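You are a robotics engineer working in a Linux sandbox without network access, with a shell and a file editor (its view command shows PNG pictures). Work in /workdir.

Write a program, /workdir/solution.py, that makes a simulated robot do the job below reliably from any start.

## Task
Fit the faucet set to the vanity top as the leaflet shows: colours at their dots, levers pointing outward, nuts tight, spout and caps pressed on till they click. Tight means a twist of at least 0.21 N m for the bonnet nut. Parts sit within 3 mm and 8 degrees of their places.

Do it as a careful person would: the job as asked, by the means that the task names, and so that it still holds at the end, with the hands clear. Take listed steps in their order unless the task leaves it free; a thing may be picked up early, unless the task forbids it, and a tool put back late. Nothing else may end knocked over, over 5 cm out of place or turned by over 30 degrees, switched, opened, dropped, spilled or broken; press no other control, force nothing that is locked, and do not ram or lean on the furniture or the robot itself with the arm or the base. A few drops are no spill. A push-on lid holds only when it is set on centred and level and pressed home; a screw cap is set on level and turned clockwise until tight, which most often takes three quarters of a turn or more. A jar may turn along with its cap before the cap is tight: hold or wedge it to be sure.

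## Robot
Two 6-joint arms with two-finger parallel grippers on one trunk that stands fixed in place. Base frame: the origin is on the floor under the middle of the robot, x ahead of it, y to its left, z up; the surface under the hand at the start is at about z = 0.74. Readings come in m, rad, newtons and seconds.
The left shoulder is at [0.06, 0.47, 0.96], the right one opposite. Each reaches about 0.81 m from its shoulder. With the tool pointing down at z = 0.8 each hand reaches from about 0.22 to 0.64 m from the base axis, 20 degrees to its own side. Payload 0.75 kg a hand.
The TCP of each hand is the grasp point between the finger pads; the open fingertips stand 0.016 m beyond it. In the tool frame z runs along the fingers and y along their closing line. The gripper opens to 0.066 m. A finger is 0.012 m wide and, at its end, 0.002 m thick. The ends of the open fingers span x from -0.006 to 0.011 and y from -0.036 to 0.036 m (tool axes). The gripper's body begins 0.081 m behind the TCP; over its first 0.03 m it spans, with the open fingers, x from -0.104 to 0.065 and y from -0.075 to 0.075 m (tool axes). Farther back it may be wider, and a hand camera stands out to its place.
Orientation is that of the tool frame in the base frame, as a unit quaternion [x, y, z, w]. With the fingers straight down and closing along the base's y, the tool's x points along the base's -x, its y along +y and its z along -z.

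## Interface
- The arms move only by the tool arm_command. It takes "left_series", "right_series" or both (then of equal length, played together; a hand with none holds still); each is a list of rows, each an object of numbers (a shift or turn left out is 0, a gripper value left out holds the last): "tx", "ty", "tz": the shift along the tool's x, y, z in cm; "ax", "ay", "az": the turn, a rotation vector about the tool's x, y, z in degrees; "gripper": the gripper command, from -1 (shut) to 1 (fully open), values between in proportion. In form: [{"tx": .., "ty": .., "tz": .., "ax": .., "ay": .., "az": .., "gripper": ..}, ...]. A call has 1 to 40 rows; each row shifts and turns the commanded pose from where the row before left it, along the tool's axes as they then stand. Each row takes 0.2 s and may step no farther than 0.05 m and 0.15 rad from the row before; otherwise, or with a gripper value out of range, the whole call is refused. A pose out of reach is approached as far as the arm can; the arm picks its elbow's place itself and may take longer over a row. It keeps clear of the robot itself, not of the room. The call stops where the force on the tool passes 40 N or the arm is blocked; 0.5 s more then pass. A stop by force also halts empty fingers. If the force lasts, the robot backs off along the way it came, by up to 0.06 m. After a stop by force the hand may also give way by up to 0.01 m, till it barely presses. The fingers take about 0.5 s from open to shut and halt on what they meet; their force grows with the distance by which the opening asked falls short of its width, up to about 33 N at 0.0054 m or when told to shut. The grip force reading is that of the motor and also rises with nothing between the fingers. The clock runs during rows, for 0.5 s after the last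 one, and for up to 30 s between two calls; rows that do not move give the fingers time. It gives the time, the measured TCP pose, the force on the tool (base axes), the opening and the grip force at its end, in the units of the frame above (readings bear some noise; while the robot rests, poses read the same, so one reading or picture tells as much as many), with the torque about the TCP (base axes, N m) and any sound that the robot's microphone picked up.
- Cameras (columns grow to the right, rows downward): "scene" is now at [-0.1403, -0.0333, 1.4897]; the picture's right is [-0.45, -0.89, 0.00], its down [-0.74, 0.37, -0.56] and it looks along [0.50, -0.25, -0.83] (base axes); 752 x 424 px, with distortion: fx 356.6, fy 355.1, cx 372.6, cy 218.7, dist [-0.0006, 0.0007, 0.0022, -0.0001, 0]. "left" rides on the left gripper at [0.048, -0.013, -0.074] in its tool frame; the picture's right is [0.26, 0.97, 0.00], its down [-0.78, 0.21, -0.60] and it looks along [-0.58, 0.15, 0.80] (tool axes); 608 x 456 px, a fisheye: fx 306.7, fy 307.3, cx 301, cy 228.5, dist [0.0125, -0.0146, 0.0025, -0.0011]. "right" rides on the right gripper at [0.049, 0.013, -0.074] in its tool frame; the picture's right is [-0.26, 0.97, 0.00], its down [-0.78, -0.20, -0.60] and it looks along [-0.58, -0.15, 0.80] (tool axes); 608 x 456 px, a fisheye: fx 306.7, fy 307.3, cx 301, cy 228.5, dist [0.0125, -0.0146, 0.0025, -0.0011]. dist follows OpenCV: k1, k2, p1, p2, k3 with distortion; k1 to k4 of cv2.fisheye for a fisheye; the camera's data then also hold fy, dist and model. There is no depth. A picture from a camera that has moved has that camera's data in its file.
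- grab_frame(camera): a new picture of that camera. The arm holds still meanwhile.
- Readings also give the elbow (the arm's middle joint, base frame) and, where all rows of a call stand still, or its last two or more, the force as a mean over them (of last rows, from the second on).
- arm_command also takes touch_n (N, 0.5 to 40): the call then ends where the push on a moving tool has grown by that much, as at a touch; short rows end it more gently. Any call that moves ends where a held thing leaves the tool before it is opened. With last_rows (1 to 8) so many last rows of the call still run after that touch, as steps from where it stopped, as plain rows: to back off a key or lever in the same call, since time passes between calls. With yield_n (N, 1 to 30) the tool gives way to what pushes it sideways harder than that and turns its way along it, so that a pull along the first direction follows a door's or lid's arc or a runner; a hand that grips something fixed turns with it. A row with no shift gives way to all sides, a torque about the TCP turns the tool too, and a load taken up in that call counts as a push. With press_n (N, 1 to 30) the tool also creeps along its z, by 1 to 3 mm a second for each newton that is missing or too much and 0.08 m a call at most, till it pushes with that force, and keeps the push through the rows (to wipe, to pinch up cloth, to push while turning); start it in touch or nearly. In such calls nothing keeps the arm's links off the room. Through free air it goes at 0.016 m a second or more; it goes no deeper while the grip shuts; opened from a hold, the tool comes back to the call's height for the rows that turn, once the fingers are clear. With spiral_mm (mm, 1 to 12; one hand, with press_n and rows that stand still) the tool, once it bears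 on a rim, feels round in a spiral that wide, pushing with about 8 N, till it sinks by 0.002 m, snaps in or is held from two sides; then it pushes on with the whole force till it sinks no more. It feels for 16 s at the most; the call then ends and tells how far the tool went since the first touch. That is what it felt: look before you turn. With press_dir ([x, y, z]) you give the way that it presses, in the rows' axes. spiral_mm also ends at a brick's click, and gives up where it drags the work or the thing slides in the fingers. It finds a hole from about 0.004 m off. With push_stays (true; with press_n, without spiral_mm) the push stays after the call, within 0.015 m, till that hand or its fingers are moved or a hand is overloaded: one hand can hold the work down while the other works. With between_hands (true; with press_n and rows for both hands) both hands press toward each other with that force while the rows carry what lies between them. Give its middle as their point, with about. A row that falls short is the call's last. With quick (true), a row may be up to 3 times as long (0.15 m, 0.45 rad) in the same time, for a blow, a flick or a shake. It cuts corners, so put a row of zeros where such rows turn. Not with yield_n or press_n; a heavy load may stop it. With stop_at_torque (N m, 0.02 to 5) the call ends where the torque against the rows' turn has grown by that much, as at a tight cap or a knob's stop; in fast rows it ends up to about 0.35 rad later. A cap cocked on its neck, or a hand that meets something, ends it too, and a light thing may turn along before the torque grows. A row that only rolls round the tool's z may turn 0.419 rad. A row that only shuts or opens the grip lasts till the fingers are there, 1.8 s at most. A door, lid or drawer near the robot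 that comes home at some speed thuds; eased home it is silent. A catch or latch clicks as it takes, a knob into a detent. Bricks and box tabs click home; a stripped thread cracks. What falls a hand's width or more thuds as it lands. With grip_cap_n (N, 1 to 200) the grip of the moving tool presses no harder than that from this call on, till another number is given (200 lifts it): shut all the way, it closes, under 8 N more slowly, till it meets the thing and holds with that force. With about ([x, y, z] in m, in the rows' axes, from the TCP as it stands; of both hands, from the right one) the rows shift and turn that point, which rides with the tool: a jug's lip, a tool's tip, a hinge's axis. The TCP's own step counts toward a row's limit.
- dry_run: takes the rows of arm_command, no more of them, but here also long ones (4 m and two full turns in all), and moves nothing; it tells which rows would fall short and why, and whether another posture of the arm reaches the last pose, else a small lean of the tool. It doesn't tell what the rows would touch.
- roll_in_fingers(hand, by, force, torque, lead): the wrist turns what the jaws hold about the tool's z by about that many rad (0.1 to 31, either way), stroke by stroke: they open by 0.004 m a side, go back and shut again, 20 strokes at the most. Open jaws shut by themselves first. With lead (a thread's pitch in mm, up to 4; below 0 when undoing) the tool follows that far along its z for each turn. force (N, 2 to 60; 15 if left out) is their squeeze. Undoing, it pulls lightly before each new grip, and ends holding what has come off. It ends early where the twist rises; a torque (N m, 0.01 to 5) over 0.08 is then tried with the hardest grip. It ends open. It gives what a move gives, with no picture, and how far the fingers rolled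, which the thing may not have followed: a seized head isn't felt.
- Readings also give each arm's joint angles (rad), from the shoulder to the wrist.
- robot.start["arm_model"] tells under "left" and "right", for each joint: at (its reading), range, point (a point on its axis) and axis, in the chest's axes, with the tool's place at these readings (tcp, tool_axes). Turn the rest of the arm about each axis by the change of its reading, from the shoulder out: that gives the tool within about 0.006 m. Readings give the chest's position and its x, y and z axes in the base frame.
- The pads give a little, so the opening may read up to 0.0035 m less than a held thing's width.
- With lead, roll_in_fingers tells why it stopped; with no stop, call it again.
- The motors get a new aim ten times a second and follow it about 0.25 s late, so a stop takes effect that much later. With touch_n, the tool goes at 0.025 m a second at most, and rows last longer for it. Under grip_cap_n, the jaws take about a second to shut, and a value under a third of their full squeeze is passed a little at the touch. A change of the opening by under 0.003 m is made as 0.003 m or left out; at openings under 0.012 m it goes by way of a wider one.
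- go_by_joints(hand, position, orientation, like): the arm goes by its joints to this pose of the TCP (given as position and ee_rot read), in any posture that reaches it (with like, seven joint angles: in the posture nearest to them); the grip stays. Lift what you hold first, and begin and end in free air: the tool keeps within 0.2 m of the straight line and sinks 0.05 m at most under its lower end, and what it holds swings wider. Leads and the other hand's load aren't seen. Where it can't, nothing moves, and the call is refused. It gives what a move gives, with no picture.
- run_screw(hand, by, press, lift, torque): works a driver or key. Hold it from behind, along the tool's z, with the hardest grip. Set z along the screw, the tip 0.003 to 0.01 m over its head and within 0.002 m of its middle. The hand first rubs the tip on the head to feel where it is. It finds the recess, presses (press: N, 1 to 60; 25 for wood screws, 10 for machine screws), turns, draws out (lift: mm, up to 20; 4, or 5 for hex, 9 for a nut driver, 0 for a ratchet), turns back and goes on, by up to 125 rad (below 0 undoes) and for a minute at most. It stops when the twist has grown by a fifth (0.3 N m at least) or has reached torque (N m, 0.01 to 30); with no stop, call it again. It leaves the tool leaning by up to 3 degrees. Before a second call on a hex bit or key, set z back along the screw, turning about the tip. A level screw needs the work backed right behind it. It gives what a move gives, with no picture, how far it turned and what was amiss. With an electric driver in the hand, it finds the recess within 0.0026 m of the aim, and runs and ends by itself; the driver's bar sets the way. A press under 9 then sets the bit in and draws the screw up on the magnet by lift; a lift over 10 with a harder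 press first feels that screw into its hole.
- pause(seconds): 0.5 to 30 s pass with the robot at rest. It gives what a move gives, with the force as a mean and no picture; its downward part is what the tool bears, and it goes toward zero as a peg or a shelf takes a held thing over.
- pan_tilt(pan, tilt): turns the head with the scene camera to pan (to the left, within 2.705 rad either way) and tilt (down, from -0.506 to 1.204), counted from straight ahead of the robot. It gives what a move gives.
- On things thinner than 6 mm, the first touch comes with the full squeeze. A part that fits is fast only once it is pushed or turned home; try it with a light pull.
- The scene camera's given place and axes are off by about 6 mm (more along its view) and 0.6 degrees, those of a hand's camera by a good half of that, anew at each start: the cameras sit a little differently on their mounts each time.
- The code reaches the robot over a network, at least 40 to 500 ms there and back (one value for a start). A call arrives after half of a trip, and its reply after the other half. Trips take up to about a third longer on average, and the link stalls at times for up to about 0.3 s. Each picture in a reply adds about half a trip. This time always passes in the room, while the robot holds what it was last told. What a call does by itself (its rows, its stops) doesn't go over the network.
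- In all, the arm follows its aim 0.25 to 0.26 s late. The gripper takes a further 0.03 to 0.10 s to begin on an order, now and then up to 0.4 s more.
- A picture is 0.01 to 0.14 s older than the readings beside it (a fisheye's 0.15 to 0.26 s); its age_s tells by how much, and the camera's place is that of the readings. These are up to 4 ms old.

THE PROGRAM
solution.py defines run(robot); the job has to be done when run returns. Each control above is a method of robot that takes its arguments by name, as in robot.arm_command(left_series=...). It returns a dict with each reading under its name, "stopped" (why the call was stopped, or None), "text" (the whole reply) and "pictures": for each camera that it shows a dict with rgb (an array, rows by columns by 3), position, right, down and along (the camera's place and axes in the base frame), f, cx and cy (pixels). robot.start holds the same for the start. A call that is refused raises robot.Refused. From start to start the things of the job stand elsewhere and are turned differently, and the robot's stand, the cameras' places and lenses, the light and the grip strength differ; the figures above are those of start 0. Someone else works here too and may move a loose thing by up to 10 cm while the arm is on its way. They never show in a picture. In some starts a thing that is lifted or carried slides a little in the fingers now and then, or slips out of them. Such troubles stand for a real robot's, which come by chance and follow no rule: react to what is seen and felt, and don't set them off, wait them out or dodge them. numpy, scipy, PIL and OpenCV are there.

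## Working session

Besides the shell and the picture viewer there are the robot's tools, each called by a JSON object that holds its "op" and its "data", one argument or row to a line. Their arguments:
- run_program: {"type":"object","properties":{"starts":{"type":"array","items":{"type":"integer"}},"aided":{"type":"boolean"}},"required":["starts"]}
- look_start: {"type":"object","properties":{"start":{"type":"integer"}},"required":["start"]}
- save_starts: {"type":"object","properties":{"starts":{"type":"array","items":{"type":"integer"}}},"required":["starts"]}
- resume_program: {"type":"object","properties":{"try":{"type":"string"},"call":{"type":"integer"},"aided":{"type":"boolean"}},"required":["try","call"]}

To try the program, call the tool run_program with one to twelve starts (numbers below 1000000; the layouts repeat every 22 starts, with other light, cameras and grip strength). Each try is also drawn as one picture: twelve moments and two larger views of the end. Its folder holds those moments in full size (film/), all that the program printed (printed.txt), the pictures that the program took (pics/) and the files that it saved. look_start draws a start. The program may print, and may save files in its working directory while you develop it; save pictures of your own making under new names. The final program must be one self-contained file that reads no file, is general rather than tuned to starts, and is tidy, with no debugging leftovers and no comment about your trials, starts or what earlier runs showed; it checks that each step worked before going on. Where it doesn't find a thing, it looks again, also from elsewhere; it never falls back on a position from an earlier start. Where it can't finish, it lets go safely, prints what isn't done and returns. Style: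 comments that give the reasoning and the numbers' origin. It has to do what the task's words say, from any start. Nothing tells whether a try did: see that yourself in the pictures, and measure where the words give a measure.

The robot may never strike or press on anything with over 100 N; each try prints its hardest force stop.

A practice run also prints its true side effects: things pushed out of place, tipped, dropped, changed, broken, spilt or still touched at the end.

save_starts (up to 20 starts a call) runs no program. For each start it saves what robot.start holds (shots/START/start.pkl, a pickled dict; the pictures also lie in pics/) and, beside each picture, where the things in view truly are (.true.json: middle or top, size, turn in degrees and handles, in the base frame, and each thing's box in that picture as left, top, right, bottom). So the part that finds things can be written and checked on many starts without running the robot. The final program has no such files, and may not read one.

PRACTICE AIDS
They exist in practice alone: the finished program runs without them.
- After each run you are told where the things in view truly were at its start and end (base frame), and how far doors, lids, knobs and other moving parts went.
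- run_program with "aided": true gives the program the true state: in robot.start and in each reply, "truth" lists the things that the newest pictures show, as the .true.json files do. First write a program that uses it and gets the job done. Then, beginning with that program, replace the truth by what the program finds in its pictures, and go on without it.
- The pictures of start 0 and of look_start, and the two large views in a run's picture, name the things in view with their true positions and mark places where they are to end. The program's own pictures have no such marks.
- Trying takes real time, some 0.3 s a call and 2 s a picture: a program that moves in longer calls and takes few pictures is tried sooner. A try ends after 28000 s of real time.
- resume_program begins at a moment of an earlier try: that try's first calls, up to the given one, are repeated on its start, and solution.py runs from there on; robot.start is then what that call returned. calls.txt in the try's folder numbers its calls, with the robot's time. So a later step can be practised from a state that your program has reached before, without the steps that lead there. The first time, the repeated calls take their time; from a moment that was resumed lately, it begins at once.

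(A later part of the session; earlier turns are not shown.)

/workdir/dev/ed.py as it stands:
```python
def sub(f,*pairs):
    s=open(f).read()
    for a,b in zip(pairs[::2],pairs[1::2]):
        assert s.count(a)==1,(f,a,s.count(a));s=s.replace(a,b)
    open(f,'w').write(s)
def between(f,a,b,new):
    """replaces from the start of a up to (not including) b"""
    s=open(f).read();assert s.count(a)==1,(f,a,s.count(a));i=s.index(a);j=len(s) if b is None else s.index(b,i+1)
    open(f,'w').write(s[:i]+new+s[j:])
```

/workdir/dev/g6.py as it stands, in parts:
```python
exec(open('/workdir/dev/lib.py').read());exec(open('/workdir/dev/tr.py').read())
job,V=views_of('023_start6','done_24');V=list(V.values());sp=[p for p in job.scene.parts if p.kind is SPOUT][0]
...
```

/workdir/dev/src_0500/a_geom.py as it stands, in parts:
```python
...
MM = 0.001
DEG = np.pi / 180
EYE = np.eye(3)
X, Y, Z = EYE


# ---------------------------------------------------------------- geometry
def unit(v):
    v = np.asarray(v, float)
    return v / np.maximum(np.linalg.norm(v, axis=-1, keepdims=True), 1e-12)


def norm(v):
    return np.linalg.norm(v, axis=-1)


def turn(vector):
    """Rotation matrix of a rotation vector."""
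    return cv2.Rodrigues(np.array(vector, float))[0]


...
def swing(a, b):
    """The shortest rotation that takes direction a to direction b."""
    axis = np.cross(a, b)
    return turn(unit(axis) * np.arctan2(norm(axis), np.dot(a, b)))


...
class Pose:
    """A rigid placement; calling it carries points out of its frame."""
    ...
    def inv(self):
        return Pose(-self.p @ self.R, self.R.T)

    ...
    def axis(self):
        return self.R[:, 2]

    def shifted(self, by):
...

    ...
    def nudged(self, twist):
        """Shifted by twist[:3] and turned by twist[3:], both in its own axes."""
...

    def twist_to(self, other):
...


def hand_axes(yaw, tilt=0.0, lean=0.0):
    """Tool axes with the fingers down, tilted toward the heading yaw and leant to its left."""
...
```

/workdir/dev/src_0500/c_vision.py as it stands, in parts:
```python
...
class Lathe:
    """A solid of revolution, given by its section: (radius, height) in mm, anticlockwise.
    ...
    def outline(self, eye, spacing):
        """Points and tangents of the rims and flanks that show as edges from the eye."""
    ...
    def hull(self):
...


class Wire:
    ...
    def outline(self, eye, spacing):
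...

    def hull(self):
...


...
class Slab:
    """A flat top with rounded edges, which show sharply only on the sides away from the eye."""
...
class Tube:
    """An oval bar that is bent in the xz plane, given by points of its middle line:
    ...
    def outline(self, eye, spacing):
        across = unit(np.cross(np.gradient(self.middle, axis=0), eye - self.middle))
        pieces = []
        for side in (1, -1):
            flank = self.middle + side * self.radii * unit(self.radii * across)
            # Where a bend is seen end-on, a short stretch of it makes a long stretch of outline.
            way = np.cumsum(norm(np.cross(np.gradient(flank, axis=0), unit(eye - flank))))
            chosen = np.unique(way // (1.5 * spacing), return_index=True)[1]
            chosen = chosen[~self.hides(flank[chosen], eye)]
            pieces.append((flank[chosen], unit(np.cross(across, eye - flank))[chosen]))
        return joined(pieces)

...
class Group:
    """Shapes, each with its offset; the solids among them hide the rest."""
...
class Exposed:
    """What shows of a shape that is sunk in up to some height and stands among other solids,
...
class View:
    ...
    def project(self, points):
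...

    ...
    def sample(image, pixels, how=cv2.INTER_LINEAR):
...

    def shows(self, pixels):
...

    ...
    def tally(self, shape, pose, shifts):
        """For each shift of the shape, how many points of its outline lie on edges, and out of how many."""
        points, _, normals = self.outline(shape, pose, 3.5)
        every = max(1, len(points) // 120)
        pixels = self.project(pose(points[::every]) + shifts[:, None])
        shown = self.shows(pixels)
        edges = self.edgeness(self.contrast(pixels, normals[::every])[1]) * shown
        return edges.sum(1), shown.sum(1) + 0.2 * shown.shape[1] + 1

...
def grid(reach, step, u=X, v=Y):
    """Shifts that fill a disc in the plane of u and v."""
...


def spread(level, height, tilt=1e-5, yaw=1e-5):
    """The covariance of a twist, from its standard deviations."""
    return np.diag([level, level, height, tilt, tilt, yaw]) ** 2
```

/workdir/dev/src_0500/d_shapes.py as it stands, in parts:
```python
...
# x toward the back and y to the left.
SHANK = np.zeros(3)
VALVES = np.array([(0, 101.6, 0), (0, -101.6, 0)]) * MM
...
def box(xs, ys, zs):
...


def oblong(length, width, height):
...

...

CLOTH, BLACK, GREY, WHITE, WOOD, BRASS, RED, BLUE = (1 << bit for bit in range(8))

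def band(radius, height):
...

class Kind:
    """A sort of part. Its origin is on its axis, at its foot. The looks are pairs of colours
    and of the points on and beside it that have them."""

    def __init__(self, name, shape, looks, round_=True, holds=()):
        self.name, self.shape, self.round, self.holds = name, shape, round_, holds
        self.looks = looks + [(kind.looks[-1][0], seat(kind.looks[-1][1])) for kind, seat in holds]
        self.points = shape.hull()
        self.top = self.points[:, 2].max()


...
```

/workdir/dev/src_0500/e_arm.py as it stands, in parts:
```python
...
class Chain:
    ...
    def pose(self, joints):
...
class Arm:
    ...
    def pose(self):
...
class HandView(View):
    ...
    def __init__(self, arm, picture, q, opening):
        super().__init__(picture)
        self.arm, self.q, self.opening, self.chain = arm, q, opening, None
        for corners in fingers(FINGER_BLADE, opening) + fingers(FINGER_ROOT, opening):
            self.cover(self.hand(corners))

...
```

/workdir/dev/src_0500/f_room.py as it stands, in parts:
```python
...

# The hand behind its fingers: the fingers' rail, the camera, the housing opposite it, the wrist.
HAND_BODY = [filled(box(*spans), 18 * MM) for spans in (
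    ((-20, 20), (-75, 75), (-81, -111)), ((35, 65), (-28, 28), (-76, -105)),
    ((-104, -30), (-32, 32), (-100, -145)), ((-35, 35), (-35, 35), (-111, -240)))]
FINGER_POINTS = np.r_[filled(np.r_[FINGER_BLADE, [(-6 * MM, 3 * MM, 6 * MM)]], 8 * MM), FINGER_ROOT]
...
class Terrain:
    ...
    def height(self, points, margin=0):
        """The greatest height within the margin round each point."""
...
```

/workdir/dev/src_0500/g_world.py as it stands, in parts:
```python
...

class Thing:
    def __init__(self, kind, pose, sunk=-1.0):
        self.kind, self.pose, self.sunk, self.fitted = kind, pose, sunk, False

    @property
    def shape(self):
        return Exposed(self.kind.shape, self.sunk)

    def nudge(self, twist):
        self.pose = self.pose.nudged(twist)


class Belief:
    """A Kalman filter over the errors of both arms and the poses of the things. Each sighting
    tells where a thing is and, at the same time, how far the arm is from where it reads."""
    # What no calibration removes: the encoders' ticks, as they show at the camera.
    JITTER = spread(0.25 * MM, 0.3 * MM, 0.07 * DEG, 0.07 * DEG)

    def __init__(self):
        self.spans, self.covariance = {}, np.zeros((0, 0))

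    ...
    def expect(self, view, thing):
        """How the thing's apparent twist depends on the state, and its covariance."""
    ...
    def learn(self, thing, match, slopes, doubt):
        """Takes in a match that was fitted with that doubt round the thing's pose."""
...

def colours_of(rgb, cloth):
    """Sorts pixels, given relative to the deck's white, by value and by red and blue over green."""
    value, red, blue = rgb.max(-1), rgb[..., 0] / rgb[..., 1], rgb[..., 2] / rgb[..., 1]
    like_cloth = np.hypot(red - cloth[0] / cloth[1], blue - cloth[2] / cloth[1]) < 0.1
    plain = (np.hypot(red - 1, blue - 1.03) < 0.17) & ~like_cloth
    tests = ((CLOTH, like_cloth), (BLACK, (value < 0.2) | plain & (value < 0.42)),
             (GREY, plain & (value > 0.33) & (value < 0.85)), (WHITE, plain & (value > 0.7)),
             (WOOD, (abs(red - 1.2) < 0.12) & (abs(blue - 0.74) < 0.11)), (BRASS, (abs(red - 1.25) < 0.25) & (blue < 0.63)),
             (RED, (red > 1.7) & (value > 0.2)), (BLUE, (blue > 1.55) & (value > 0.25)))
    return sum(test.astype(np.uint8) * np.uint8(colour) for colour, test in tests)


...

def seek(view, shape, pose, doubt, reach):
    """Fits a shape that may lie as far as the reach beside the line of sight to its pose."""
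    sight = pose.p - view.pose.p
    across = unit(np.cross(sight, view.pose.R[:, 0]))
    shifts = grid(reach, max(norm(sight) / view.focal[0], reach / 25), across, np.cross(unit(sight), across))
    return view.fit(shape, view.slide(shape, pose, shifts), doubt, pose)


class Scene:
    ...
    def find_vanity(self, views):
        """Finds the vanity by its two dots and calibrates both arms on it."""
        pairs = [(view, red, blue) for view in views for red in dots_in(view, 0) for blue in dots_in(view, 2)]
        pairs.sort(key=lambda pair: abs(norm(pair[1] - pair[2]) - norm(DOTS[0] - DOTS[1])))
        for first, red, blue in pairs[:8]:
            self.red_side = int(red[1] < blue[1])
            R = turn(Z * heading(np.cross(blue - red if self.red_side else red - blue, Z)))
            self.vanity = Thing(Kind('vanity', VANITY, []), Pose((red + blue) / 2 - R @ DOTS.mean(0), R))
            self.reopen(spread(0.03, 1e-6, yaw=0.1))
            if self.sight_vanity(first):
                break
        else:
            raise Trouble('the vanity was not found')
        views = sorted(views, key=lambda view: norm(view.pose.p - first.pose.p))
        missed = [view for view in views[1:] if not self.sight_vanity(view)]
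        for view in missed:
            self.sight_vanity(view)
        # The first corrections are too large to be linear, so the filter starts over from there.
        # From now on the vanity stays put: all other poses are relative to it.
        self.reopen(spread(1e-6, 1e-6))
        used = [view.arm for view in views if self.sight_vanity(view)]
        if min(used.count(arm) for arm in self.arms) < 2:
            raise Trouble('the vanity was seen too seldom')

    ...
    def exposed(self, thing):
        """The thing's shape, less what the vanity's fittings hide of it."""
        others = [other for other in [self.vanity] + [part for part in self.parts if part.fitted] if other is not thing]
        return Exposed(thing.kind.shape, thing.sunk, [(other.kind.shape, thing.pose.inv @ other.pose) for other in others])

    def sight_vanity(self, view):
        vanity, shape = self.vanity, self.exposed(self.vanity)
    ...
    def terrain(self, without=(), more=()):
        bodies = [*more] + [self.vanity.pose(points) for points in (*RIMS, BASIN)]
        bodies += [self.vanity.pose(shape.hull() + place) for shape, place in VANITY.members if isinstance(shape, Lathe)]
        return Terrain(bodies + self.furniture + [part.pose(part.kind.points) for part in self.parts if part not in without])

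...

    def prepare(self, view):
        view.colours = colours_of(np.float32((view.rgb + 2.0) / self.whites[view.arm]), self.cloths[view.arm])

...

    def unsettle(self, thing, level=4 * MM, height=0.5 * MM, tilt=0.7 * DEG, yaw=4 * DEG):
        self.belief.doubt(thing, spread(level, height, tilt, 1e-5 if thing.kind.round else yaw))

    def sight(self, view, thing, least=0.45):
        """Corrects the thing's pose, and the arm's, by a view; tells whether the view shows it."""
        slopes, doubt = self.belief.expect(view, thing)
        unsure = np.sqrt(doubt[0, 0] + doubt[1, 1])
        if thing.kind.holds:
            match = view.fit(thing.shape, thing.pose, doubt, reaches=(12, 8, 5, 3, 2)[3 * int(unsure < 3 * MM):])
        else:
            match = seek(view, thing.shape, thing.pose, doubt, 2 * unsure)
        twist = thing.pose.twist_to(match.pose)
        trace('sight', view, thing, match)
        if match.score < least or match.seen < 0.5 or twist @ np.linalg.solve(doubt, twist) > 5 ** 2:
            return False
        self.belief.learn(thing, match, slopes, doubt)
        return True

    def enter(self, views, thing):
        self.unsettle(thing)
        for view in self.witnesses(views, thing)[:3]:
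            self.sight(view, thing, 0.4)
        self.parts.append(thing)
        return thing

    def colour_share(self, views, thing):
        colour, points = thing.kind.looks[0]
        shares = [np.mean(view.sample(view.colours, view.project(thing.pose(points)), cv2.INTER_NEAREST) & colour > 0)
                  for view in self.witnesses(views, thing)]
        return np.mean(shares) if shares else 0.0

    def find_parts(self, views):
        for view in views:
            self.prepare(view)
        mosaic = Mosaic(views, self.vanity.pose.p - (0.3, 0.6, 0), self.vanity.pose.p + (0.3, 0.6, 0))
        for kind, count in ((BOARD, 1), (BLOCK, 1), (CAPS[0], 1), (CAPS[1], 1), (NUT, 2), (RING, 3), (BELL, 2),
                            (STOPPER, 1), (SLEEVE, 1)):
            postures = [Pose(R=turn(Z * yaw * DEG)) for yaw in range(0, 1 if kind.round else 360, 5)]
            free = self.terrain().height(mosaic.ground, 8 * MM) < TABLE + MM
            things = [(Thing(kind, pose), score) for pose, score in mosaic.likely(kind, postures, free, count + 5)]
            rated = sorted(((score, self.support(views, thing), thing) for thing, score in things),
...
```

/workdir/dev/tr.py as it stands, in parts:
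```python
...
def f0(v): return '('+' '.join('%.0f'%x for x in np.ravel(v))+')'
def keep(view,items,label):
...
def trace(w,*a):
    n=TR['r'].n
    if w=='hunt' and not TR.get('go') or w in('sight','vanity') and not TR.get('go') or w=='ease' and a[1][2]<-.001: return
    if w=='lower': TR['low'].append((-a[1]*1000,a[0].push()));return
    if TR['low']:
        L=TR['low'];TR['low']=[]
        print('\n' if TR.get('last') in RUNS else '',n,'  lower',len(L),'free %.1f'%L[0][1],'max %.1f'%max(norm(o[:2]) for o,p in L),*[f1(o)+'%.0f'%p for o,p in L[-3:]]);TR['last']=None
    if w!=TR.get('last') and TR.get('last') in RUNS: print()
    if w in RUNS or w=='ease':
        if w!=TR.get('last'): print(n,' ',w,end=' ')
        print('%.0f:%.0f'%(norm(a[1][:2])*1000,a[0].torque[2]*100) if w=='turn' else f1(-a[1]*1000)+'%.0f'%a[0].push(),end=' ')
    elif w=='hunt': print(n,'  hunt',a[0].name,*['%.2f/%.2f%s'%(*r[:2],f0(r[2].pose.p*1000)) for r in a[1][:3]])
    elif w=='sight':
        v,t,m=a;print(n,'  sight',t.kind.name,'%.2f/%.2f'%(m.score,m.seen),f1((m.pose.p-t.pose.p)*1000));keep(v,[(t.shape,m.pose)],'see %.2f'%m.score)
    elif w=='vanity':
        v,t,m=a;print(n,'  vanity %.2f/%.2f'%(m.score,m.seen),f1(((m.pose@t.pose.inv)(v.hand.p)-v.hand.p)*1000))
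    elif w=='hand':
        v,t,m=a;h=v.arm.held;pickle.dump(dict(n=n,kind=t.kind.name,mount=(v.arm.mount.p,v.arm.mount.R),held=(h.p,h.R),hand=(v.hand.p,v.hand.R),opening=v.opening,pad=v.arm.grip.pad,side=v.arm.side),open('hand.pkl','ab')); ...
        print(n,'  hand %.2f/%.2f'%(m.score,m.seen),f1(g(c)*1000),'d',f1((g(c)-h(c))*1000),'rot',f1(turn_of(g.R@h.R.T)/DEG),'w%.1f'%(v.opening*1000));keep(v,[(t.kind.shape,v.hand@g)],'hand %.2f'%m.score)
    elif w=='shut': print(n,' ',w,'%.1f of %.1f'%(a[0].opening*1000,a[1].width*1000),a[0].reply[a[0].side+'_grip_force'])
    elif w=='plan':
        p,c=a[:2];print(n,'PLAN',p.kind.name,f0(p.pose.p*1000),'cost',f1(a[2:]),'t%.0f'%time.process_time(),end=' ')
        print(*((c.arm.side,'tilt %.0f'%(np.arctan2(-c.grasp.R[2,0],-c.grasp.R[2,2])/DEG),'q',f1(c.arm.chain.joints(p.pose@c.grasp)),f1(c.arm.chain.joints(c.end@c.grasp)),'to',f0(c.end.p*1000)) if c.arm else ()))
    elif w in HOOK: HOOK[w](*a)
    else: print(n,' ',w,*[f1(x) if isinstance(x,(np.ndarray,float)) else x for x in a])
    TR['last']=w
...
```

```bash
cd /workdir && python3 - <<'E'
import sys;sys.path.insert(0,'dev')
from ed import *
sub('src/c_vision.py','''            way = np.cumsum(norm(np.cross(np.gradient(flank, axis=0), unit(eye - flank))))
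            chosen = np.unique(way // (1.5 * spacing), return_index=True)[1]''','''            way = np.cumsum(norm(np.gradient(unit(flank - eye), axis=0))) * norm(eye)
            chosen = np.unique(way // (1.5 * spacing), return_index=True)[1]''',
'''def spread(level, height, tilt=1e-5, yaw=1e-5):
    """The covariance of a twist, from its standard deviations."""
    return np.diag([level, level, height, tilt, tilt, yaw]) ** 2''','''def spread(level, height, tilt=1e-5, yaw=1e-5, axes=EYE):
    """The covariance of a twist in the given axes, from its standard deviations."""
    root = np.diag([level, level, height, tilt, tilt, yaw]) @ block_diag(axes, axes)
    return root.T @ root''',
'''        points, _, normals = self.outline(shape, pose, 3.5)
''','''        points, _, normals = self.outline(shape, pose, 3.5)
        if not len(points):
            return np.zeros(len(shifts)), np.ones(len(shifts))
''')
sub('src/d_shapes.py','''CLOTH, BLACK, GREY, WHITE, WOOD, BRASS, RED, BLUE = (1 << bit for bit in range(8))''','''# Classes of colour. Odd is whatever differs from the ground round it.
CLOTH, BLACK, GREY, WHITE, WOOD, BRASS, RED, BLUE, ODD = (1 << bit for bit in range(9))''')
between('src/d_shapes.py','class Kind:',None,'''OVER = (1e-6, 0, 1)   # upside down


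class Kind:
    """A sort of part. Its origin is on its axis, at its foot. The looks are pairs of colours and
    of the points on and beside it that have them. It falls with one of some directions down."""

    def __init__(self, name, shape, looks=(), falls=(), round_=True, holds=()):
        self.name, self.shape, self.falls, self.round, self.holds = name, shape, falls, round_, holds
        self.looks = [*looks] + [(kind.looks[-1][0], seat(kind.looks[-1][1])) for kind, seat, _ in holds]
        self.points = shape.hull()
        self.top = self.points[:, 2].max()
        self.middle = (self.points.min(0) + self.points.max(0)) / 2

    def resting(self, down, yaw):
        """Its pose on level ground, with its middle over the origin."""
        R = turn(Z * yaw) @ swing(unit(down), -Z)
        return Pose(-np.r_[R[:2] @ self.middle, (self.points @ R[2]).min()], R)

    def postures(self, downs, step):
        return [self.resting(down, yaw * DEG) for down in downs
                for yaw in range(0, 1 if self.round and norm(down[:2]) < 0.1 else 360, step)]


# The sections are measured in close-ups of the parts.
CARTRIDGE_SHAPE = Lathe((0, 0), (8.2, 0), (8.2, 7), (8.2, 22.8), (10.5, 22.8), (10.5, 26.2), (6.5, 26.2),
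                        (6.5, 31.7), (6.5, 44), (4.45, 45.3), (4.45, 71.1), (3.2, 73), (0, 73))
CAP_SHAPE = Lathe((4.8, 0), (9.05, 0), (9.05, 10.5), (7.15, 13.5), (0, 13.5), (0, 9), (4.8, 9))
CARTRIDGES = [Kind(f'{name} cartridge', CARTRIDGE_SHAPE, [(colour, band(3, 38))], [(1, 0, 0.12), (1, 0, -0.1)])
              for name, colour in (('red', RED), ('blue', BLUE))]
CAPS = [Kind(f'{name} cap', CAP_SHAPE, [(colour, band(4, 9)), (CLOTH, band(20, 0))], [X, OVER])
        for name, colour in (('red', RED), ('blue', BLUE))]
NUT = Kind('bonnet nut', Lathe((12.5, 0), (16.1, 0), (16.1, 17.6), (7, 17.9), (7, 16), (12.5, 16)),
           [(BRASS, band(11, 15)), (CLOTH, band(28, 0))], [X, OVER])
RING = Kind('base ring', Lathe((18.3, 0), (26.55, 0), (26.55, 7.4), (18.3, 7.4)),
            [(BLACK, band(22.5, 6)), (CLOTH, band(8, 0)), (CLOTH, band(36, 0))])
SLEEVE = Kind('seal sleeve', Lathe((8.8, 0), (12.1, 0), (12.1, 17), (8.8, 17)),
              [(WHITE, band(10.5, 15)), (CLOTH, band(24, 0))], [X])
BELL = Kind('handle bell', Lathe((22, 0), (25.6, 0), (25.6, 8.9), (23.7, 11), (21.6, 16), (20.2, 28), (17.6, 35),
                                 (13.6, 40), (11.9, 44), (11.9, 46), (6.9, 46), (6.9, 41), (17, 28)),
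            [(GREY | WHITE, band(9.5, 45)), (BLACK | CLOTH, band(2, 45)), (CLOTH, band(38, 0))],
            [(1, 0, 0.29), OVER])
STOPPER = Kind('drain stopper', Lathe((0, 0), (15, 0), (15, 19.5), (6.8, 19.5), (6.8, 30.4), (17.5, 30.4),
                                      (17.5, 33.7), (19.2, 33.7), (19.2, 41.5), (16.6, 44.9), (0, 44.9)),
               [(GREY | WHITE, band(13, 45)), (GREY | WHITE, band(2, 45)), (CLOTH, band(38, 0))],
               [(1, 0, -0.12), OVER])
PIN = Kind('lift pin', Lathe((0, 0), (2.5, 0), (2.5, 73.9), (6.5, 73.9), (6.5, 86), (4.5, 88), (0, 88)),
           [(GREY | WHITE, band(2, 81))], [(1, 0, -0.055)])
LEVER = Kind('lever', Group((Lathe((4.8, 0), (11.85, 0), (11.85, 14.5), (11.05, 16), (4.8, 16)), ORIGIN),
                            (Tube((12, 9.6, 5.4, 5.5), (30, 10.3, 4.9, 5.1), (50, 10.8, 4.3, 5.7),
                                  (68, 8.6, 4.2, 6.5)), ORIGIN)),
             [(GREY | WHITE, band(8, 15)), (GREY | WHITE, box(range(20, 70, 5), [0], [12]))],
             [(0.085, 1, 0), (0.085, -1, 0), OVER], round_=False)
SPOUT = Kind('spout', Group((Lathe((0, 0), (25.1, 0), (25.1, 7.5), (21.7, 11), (19.6, 16), (17.1, 35), (14.5, 60),
                                   (13.8, 83), (9, 90), (4, 93), (0, 93.5)), ORIGIN),
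                            (Tube((0, 83, 13.8, 13.8), (7.6, 107.5, 13.4, 13.4), (27.5, 122.6, 13, 13),
                                  (51.6, 125.4, 12.5, 12.5), (74.3, 116.5, 12.1, 12.1), (89.1, 96.2, 11.7, 11.7)),
                             ORIGIN)),
             [(GREY | WHITE, box(range(25, 70, 5), [0], [126]))], [(0.04, 1, 0.11), (0.04, -1, 0.11)], round_=False)
# The holders: which parts come on them, where, and how deep their holes or high their pegs are.
BLOCK = Kind('drilled block', Slab(oblong(180, 60, 28)), [(WOOD, box(range(-80, 81, 20), (-22, 22), [27]))],
             round_=False, holds=[(kind, Pose((x * MM, 0, 5.7 * MM)), 22 * MM)
                                  for kind, x in ((CARTRIDGES[0], -60), (PIN, 0), (CARTRIDGES[1], 60))])
BOARD = Kind('peg board', Slab(oblong(190, 140, 17.5)), [(WOOD, box(range(-84, 85, 21), (-60, 0, 60), [18]))],
             round_=False, holds=[(LEVER, Pose(np.array([-70, y, 18]) * MM), 20 * MM) for y in (-40, 40)]
             + [(SPOUT, Pose(np.array([60, 40, 18]) * MM, turn(-Z * np.pi / 2)), 40 * MM)])
INVENTORY = {BOARD: 1, BLOCK: 1, CAPS[0]: 1, CAPS[1]: 1, NUT: 2, RING: 3, BELL: 2, STOPPER: 1, SLEEVE: 1}

OPEN = 66 * MM
HARDEST = 200   # the grip cap that leaves the full squeeze


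class Grip:
    """How a round stretch of a part is gripped: at what height and width (mm), with what squeeze
    (N), how far beyond the TCP (mm), and at which angles of the hand to the part (degrees).
    A rough grip only serves to set the part down elsewhere."""

    def __init__(self, height, width, force, depth, cost=0.0, rough=False, aside=0.0, axis=Z, play=16,
                 yaws=(0,), tilts=range(-48, 49, 8), leans=(0,)):
        self.point, self.axis, self.width, self.force = np.array([aside, 0, height]) * MM, axis, width * MM, force
        self.pad, self.gape = np.array([4, 0, depth]) * MM, min((width + play) * MM, OPEN)
        self.cost, self.rough = cost, rough
        self.angles = np.array(list(itertools.product(yaws, tilts, leans))) * DEG

    def grasp(self, *angles):
        """The hand's pose in the frame of the part."""
        R = hand_axes(*angles)
        return Pose(self.point - R @ self.pad, R)

    def grasps(self, kind):
        """All grasps in which the part keeps short of the hand's body."""
        grasps = (self.grasp(*angles) for angles in self.angles)
        return [grasp for grasp in grasps if grasp.inv(kind.points)[:, 2].min() > -62 * MM]


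def both(*angles):
    return [*angles] + [-angle for angle in angles]


def makeshifts(width, force, upper, lower):
    """Grips with the very tips: near the top of a part that lies or is hemmed in, and near the
    foot of one that is upside down."""
    return [Grip(upper, width, force, 13.5, cost=1.5),
            Grip(upper, width, force, 12.5, cost=4, rough=True, play=10, tilts=range(-40, 41, 10), leans=both(9, 18)),
            Grip(lower, width, force, 13, cost=4, rough=True, tilts=both(124, 135, 146))]


# The squeeze is no harder than the weight asks for: hard fingers flick away what slips from
# them. Ring and sleeve are rubber and have to stay round. The spout hangs from its neck.
NUT_GRIP = Grip(10, 32.2, 10, 9)
HANDLE = dict(aside=26, axis=X, play=11, yaws=(0, 180), tilts=(-16, 0, 16))
GRIPS = {**dict.fromkeys(CARTRIDGES, [Grip(39, 13, 14, 10), Grip(38, 13, 14, 12.5, cost=1, tilts=both(32, 40, 48, 56))]),
         NUT: [NUT_GRIP, *makeshifts(32.2, 10, 12, 8)],
         RING: [Grip(4.5, 52.8, 3, 13), Grip(4.5, 8.2, 5, 13, cost=4, rough=True, aside=22.4, yaws=both(90), play=10,
                                             leans=(0, -12, 12))],
         SLEEVE: [Grip(11, 24.2, 6, 12), *makeshifts(24.2, 6, 11, 6)],
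         BELL: [Grip(22, 42.5, 14, 10), *makeshifts(42.5, 14, 24, 22)[:2], makeshifts(51, 14, 5, 5)[2]],
         LEVER: [Grip(9, 23.6, 20, 11, yaws=(0, 180, *both(15, 30, 150, 165))),
                 Grip(10.3, 11, 25, 12, leans=both(20, 28), **HANDLE),
                 Grip(10.3, 11, 25, 14, cost=4, rough=True, leans=both(40, 50), **HANDLE),
                 makeshifts(23.6, 20, 9, 7)[2]],
         **dict.fromkeys(CAPS, [Grip(8, 18, 8, 12), *makeshifts(18, 8, 8, 5)]),
         STOPPER: [Grip(38, 38, 12, 12), *makeshifts(38, 12, 38, 38)[:2], makeshifts(30, 14, 10, 10)[2]],
         PIN: [Grip(80, 13, 12, 9), Grip(80, 13, 12, 13.5, cost=1, tilts=both(32, 40, 48, 56))],
         SPOUT: [Grip(108, 27, HARDEST, 2, aside=8, yaws=(0, 180)),
                 Grip(72, 28.5, HARDEST, 9, cost=4, yaws=both(90), tilts=both(32, 40, 48))]}
# Slender parts would topple if set down, so they change hands: the giver's grips and the taker's.
ASLANT = (-56, -48, -40, 48, 56, 64, 70)
RELAYS = {PIN: ([Grip(40, 4.9, 12, 7, tilts=ASLANT), Grip(45, 4.9, 12, 14, cost=1, tilts=ASLANT)], GRIPS[PIN][:1]),
          **dict.fromkeys(CARTRIDGES, ([Grip(37, 13, 14, 9, tilts=ASLANT), Grip(37, 13, 14, 12.5, cost=1, tilts=ASLANT)],
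                                       [Grip(64, 8.8, 20, 9, tilts=range(-8, 49, 8))]))}


class Fit:
    """Heights (mm) of a part's foot over its place: when it is home, when it is only set on,
    when the close fit begins, and when it is clear of all that stands there."""

    def __init__(self, *heights):
        self.home, self.rest, self.gate, self.clear = np.array(heights) * MM


FITS = {**dict.fromkeys(CARTRIDGES, Fit(5.5, 5.5, 28, 28)), NUT: Fit(19, 24, 35, 79), RING: Fit(0, 0, 3, 79),
        SLEEVE: Fit(4.5, 4.5, 44, 44), BELL: Fit(8, 8, 10, 79), LEVER: Fit(54, 54, 79, 79),
        **dict.fromkeys(CAPS, Fit(70.3, 71.5, 79, 79)), STOPPER: Fit(-27.5, -27.5, 0, 0), PIN: Fit(0, 0, 30, 30),
        SPOUT: Fit(7, 12, 44, 44)}
''')
sub('src/a_geom.py','X, Y, Z = EYE\n','X, Y, Z = EYE\nORIGIN = np.zeros(3)\n')
sub('src/d_shapes.py','SHANK = np.zeros(3)','SHANK = ORIGIN')
sub('src/f_room.py','''the wrist.
''','''the wrist.
# All are taken to begin 5 mm early, as the hand may come that much lower than planned.
''','''((-20, 20), (-75, 75), (-81, -111)), ((35, 65), (-28, 28), (-76, -105)),
    ((-104, -30), (-32, 32), (-100, -145))''','''((-20, 20), (-75, 75), (-76, -111)), ((35, 65), (-28, 28), (-66, -105)),
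    ((-104, -30), (-32, 32), (-95, -145))''')
E
grep -n "spout" runs/0[01]*/printed.txt runs/0[01]*/out.txt 2>/dev/null | grep -i "snap\|done" | head -5 | cut -c1-250; ls runs | xargs
```

```text
003_start5 004_start0 005_start0 006_start0 007_start0 007_start22 008_start1 008_start12 008_start18 008_start4 008_start7 008_start8 009_start0 009_start17 010_start0 010_start22 011_start12 011_start18 012_start12 012_start18 013_start12 014_start12 015_start12 016_start12 017_start12 018_start18 019_start12 020_start12 021_start0 021_start1 021_start18 021_start4 022_start1 022_start10 022_start13 022_start15 022_start16 022_start3 022_start6 022_start8 023_start6
```

```bash
cd /workdir && python3 - <<'E'
import sys;sys.path.insert(0,'dev')
from ed import *
f='src/g_world.py'
between(f,'class Thing:','class Belief:','''class Thing:
    """Something on the table. In a holder, it may be sunk in, and has to rise to be clear."""

    def __init__(self, kind, pose, holder=None, sunk=-1.0, clear=0.0):
        self.kind, self.pose, self.holder, self.sunk, self.clear = kind, pose, holder, sunk, clear
        self.fitted = False

    @property
    def points(self):
        return self.pose(self.kind.points)

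    @property
    def middle(self):
        return self.pose(self.kind.middle)

    def nudge(self, twist):
        self.pose = self.pose.nudged(twist)


''')
between(f,'def colours_of','def seek','''def colours_of(picture, white, cloth):
    """Sorts pixels by value and by red and blue over green, all relative to the deck's white."""
    rgb = np.float32((picture + 2.0) / white)
    value, red, blue = rgb.max(-1), rgb[..., 0] / rgb[..., 1], rgb[..., 2] / rgb[..., 1]
    like_cloth = np.hypot(red - cloth[0] / cloth[1], blue - cloth[2] / cloth[1]) < 0.1
    plain = (np.hypot(red - 1, blue - 1.03) < 0.17) & ~like_cloth
    change = np.log((picture + np.float32(20)) / (cv2.medianBlur(picture, 121) + np.float32(20)))
    odd = cv2.dilate(np.uint8(np.ptp(change, axis=-1) / 0.12 + abs(change.mean(-1)) / 0.3 > 1), np.ones((3, 3)))
    tests = ((CLOTH, like_cloth), (BLACK, (value < 0.2) | plain & (value < 0.42)),
             (GREY, plain & (value > 0.33) & (value < 0.85)), (WHITE, plain & (value > 0.7)),
             (WOOD, (abs(red - 1.2) < 0.12) & (abs(blue - 0.74) < 0.11)), (BRASS, (abs(red - 1.25) < 0.25) & (blue < 0.63)),
             (RED, (red > 1.7) & (value > 0.2)), (BLUE, (blue > 1.55) & (value > 0.25)), (ODD, odd))
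    return sum(test.astype(np.uint16) * np.uint16(colour) for colour, test in tests)


class Mosaic:
    """How far several views agree on a colour, at any height above a patch of ground."""
    STEP = 3 * MM

    def __init__(self, views, centre, reach, terrain=None):
        xs, ys = np.meshgrid(*(np.arange(c - r, c + r, self.STEP) for c, r in zip(centre, reach)), indexing='ij')
        heights = terrain.height(np.dstack([xs, ys])) if terrain else np.full(xs.shape, TABLE)
        self.views, self.ground, self.layers, self.shares = views, np.dstack([xs, ys, heights]), {}, {}

    def share(self, colour, level):
        if level not in self.layers:
            pixels = [view.project(self.ground + Z * level * self.STEP) for view in self.views]
            shown = np.array([view.shows(p) & (unit(view.pose.p - self.ground)[..., 2] > 0.55)
                              for view, p in zip(self.views, pixels)])
            seen = [view.sample(view.colours, p, cv2.INTER_NEAREST) for view, p in zip(self.views, pixels)]
            self.layers[level] = seen * shown, shown.sum(0)
        if (colour, level) not in self.shares:
            seen, count = self.layers[level]
            self.shares[colour, level] = np.float32((seen & colour > 0).sum(0) / (count + 0.3))
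        return self.shares[colour, level]

    def likely(self, looks, postures, free, count):
        """The poses whose colours are most like the looks, with their scores."""
        scores = []
        for posture in postures:
            score = 1
            for colour, points in looks:
                cells = np.round(posture(points) / self.STEP).astype(int)
                size = abs(cells[:, :2]).max()
                stencil = np.zeros((2 * size + 1,) * 2)
                stencil[cells[:, 0] + size, cells[:, 1] + size] = 1
                share = self.share(colour, round(cells[:, 2].mean()))
                score = score * abs(cv2.filter2D(share, -1, stencil / stencil.sum(), borderType=cv2.BORDER_CONSTANT))
            scores.append(score ** (1 / len(looks)))
        best, which = np.max(scores, 0), np.argmax(scores, 0)
        best = 0.9 * best + 0.1 * cv2.GaussianBlur(best, (0, 0), 3)   # gives a plateau a peak
        peaks = np.argwhere((best == cv2.dilate(best, np.ones((9, 9)))) & (best > 0.2) & free)
        return [(postures[which[peak]].shifted(self.ground[peak]), best[peak])
                for peak in sorted(map(tuple, peaks), key=lambda peak: -best[peak])[:count]]


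''')
sub(f,"Kind('vanity', VANITY, [])","Kind('vanity', VANITY)",
'''        """The thing's shape, less what the vanity's fittings hide of it."""
        others = [other for other in [self.vanity] + [part for part in self.parts if part.fitted] if other is not thing]
        return Exposed(thing.kind.shape, thing.sunk, [(other.kind.shape, thing.pose.inv @ other.pose) for other in others])''',
'''        """The thing's shape, less what the vanity's fittings hide of it."""
        others = [self.vanity] * (thing.pose.p[2] > TABLE + 0.05) + [part for part in self.parts if part.fitted]
        return Exposed(thing.kind.shape, thing.sunk,
                       [(other.kind.shape, thing.pose.inv @ other.pose) for other in others
                        if other is not thing and norm(other.pose.p - thing.pose.p) < 0.15])''',
"[part.pose(part.kind.points) for part in self.parts if part not in without]","[part.points for part in self.parts if part not in without]")
between(f,'    def prepare(self',None,'''    def unsettle(self, thing, level=4 * MM, height=0.5 * MM, tilt=0.7 * DEG, yaw=4 * DEG):
        self.belief.doubt(thing, spread(level, height, tilt, yaw, thing.pose.R))

    def sight(self, view, thing, least=0.45):
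        """Corrects the thing's pose, and the arm's, by a view; tells whether the view shows it."""
        slopes, doubt = self.belief.expect(view, thing)
        shape, unsure = self.exposed(thing), np.sqrt(np.trace(doubt[:3, :3]))
        if thing.kind.holds:
            match = view.fit(shape, thing.pose, doubt, reaches=(12, 8, 5, 3, 2)[3 * int(unsure < 3 * MM):])
        else:
            match = seek(view, shape, thing.pose, doubt, 2 * unsure)
        twist = thing.pose.twist_to(match.pose)
        trace('sight', view, thing, match)
        if match.score < least or match.seen < 0.25 or twist @ np.linalg.solve(doubt, twist) > 5 ** 2:
            return False
        self.belief.learn(thing, match, slopes, doubt)
        return True

    @staticmethod
    def witnesses(views, thing):
        """The three nearest views that show the thing."""
        shares = {view: view.shows(view.project(thing.points)).mean() for view in views}
        return sorted((view for view in views if shares[view] > 0.45),
                      key=lambda view: norm(view.pose.p - thing.middle) / shares[view])[:3]

    def support(self, views, thing):
        """How well the edges in the best views bear out that the thing is about there."""
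        shape, doubt = self.exposed(thing), spread(4 * MM, 1 * MM, 1 * DEG, 4 * DEG, thing.pose.R)
        scores = [(view.fit(shape, thing.pose, doubt, reaches=(12, 8, 5, 3, 2)) if thing.kind.holds else
                   seek(view, shape, thing.pose, doubt, 5 * MM)).score for view in self.witnesses(views, thing)]
        return np.mean(sorted(scores)[-2:]) if scores else 0.0

    def align(self, views, thing):
        """Slides the thing to where the views show most of its outline; gives that share."""
        shifts = grid(10 * MM, 1.25 * MM)
        tallies = [view.tally(thing.kind.shape, thing.pose, shifts) for view in self.witnesses(views, thing)]
        if len(tallies) < 2:
            return 0.0
        shares = np.divide(*np.sum(tallies, 0))
        thing.pose = thing.pose.shifted(shifts[shares.argmax()])
        return shares.max()

    def enter(self, views, thing):
        self.unsettle(thing, *(4 * MM, 1.5 * MM, 3 * DEG) * int(thing.pose.axis[2] < 0.9))
        for view in self.witnesses(views, thing):
            self.sight(view, thing, 0.4)
        self.parts.append(thing)
        return thing

    def mosaic(self, views, centre, reach, terrain=None):
        for view in views:
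            if view.colours is None:
                view.colours = colours_of(view.rgb, self.whites[view.arm], self.cloths[view.arm])
        return Mosaic(views, centre, reach, terrain)

    def vacant(self, ground):
        """Which of these points nothing known takes up."""
        marks = [self.vanity.pose(shape.hull() + place) for shape, place in VANITY.members[1:]]
        taken = self.terrain(more=[points + Z * 2 * MM for points in marks]).height(ground)
        return (taken < ground[..., 2] + MM) & (taken < DECK + MM)

    def standing(self, kind, mosaic, count):
        """Things of this kind that stand on the table, found by their colours; the likeliest first."""
        found = mosaic.likely(kind.looks, kind.postures([-Z], 5), self.vacant(mosaic.ground), count + 5)
        rated = [(score, self.support(mosaic.views, Thing(kind, pose)), Thing(kind, pose)) for pose, score in found]
        rated.sort(key=lambda rating: -rating[0] * rating[1] ** 2)
        trace('hunt', kind, rated)
        return [thing for _, support, thing in rated[:count] if support > 0.45]

    def find_parts(self, views):
        """Enters what is still missing of the set; tells what the views don't show."""
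        mosaic, missing = self.mosaic(views, self.vanity.pose.p, (0.33, 0.6)), []
        for kind, count in INVENTORY.items():
            count -= sum(part.kind is kind for part in self.parts)
            found = self.standing(kind, mosaic, count) if count else []
            missing += [kind.name] * (count - len(found))
            for thing in found:
                self.enter(views, thing)
                for content, seat, clear in kind.holds:
                    self.enter(views, Thing(content, thing.pose @ seat, thing, kind.top - seat.p[2] - 0.1 * MM, clear))
        return missing

    def find_stray(self, kind, views, centre, reach, seats):
        """Finds a part that may have come to rest anyhow, or in one of some seats; None if it can't."""
        ground = self.terrain([part for part in self.parts if not part.kind.holds])
        mosaic = self.mosaic(views, centre, (reach + 0.05,) * 2, ground)
        free = self.vacant(mosaic.ground) & (norm((mosaic.ground - centre)[..., :2]) < reach)
        step = 5 if np.ptp(kind.points) > 0.06 else 12   # degrees: a step moves its ends by some 4 mm
        found = [pair for posture in kind.postures([-Z, *kind.falls], step)
                 for pair in mosaic.likely([(ODD, kind.points)], [posture], free, 6)]
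        found.sort(key=lambda pair: -pair[1])
        shares = {thing: self.align(views, thing) for thing in (Thing(kind, pose) for pose, _ in found[:160])}
        things = sorted(shares, key=shares.get)[-8:] + [seat for seat in seats if norm(seat.middle - centre) < reach + 0.1]
        rated = sorted(((self.support(views, thing), thing) for thing in things), key=lambda pair: -pair[0])
        trace('hunt', kind, [(shares.get(thing, 0), support, thing) for support, thing in rated])
        return rated[0][1] if rated and rated[0][0] > 0.45 else None
''')
sub('src/e_arm.py','self.arm, self.q, self.opening, self.chain = arm, q, opening, None','self.arm, self.q, self.opening = arm, q, opening\n        self.chain = self.colours = None')
sub('dev/tr.py',"keep(v,[(t.shape,m.pose)]","keep(v,[(Exposed(t.kind.shape,t.sunk),m.pose)]","f0(r[2].pose.p*1000))","f0(np.r_[r[2].middle*1000,np.arccos(np.clip(r[2].pose.axis[2],-1,1))/DEG]))")
E
```

```text
(no output)
```

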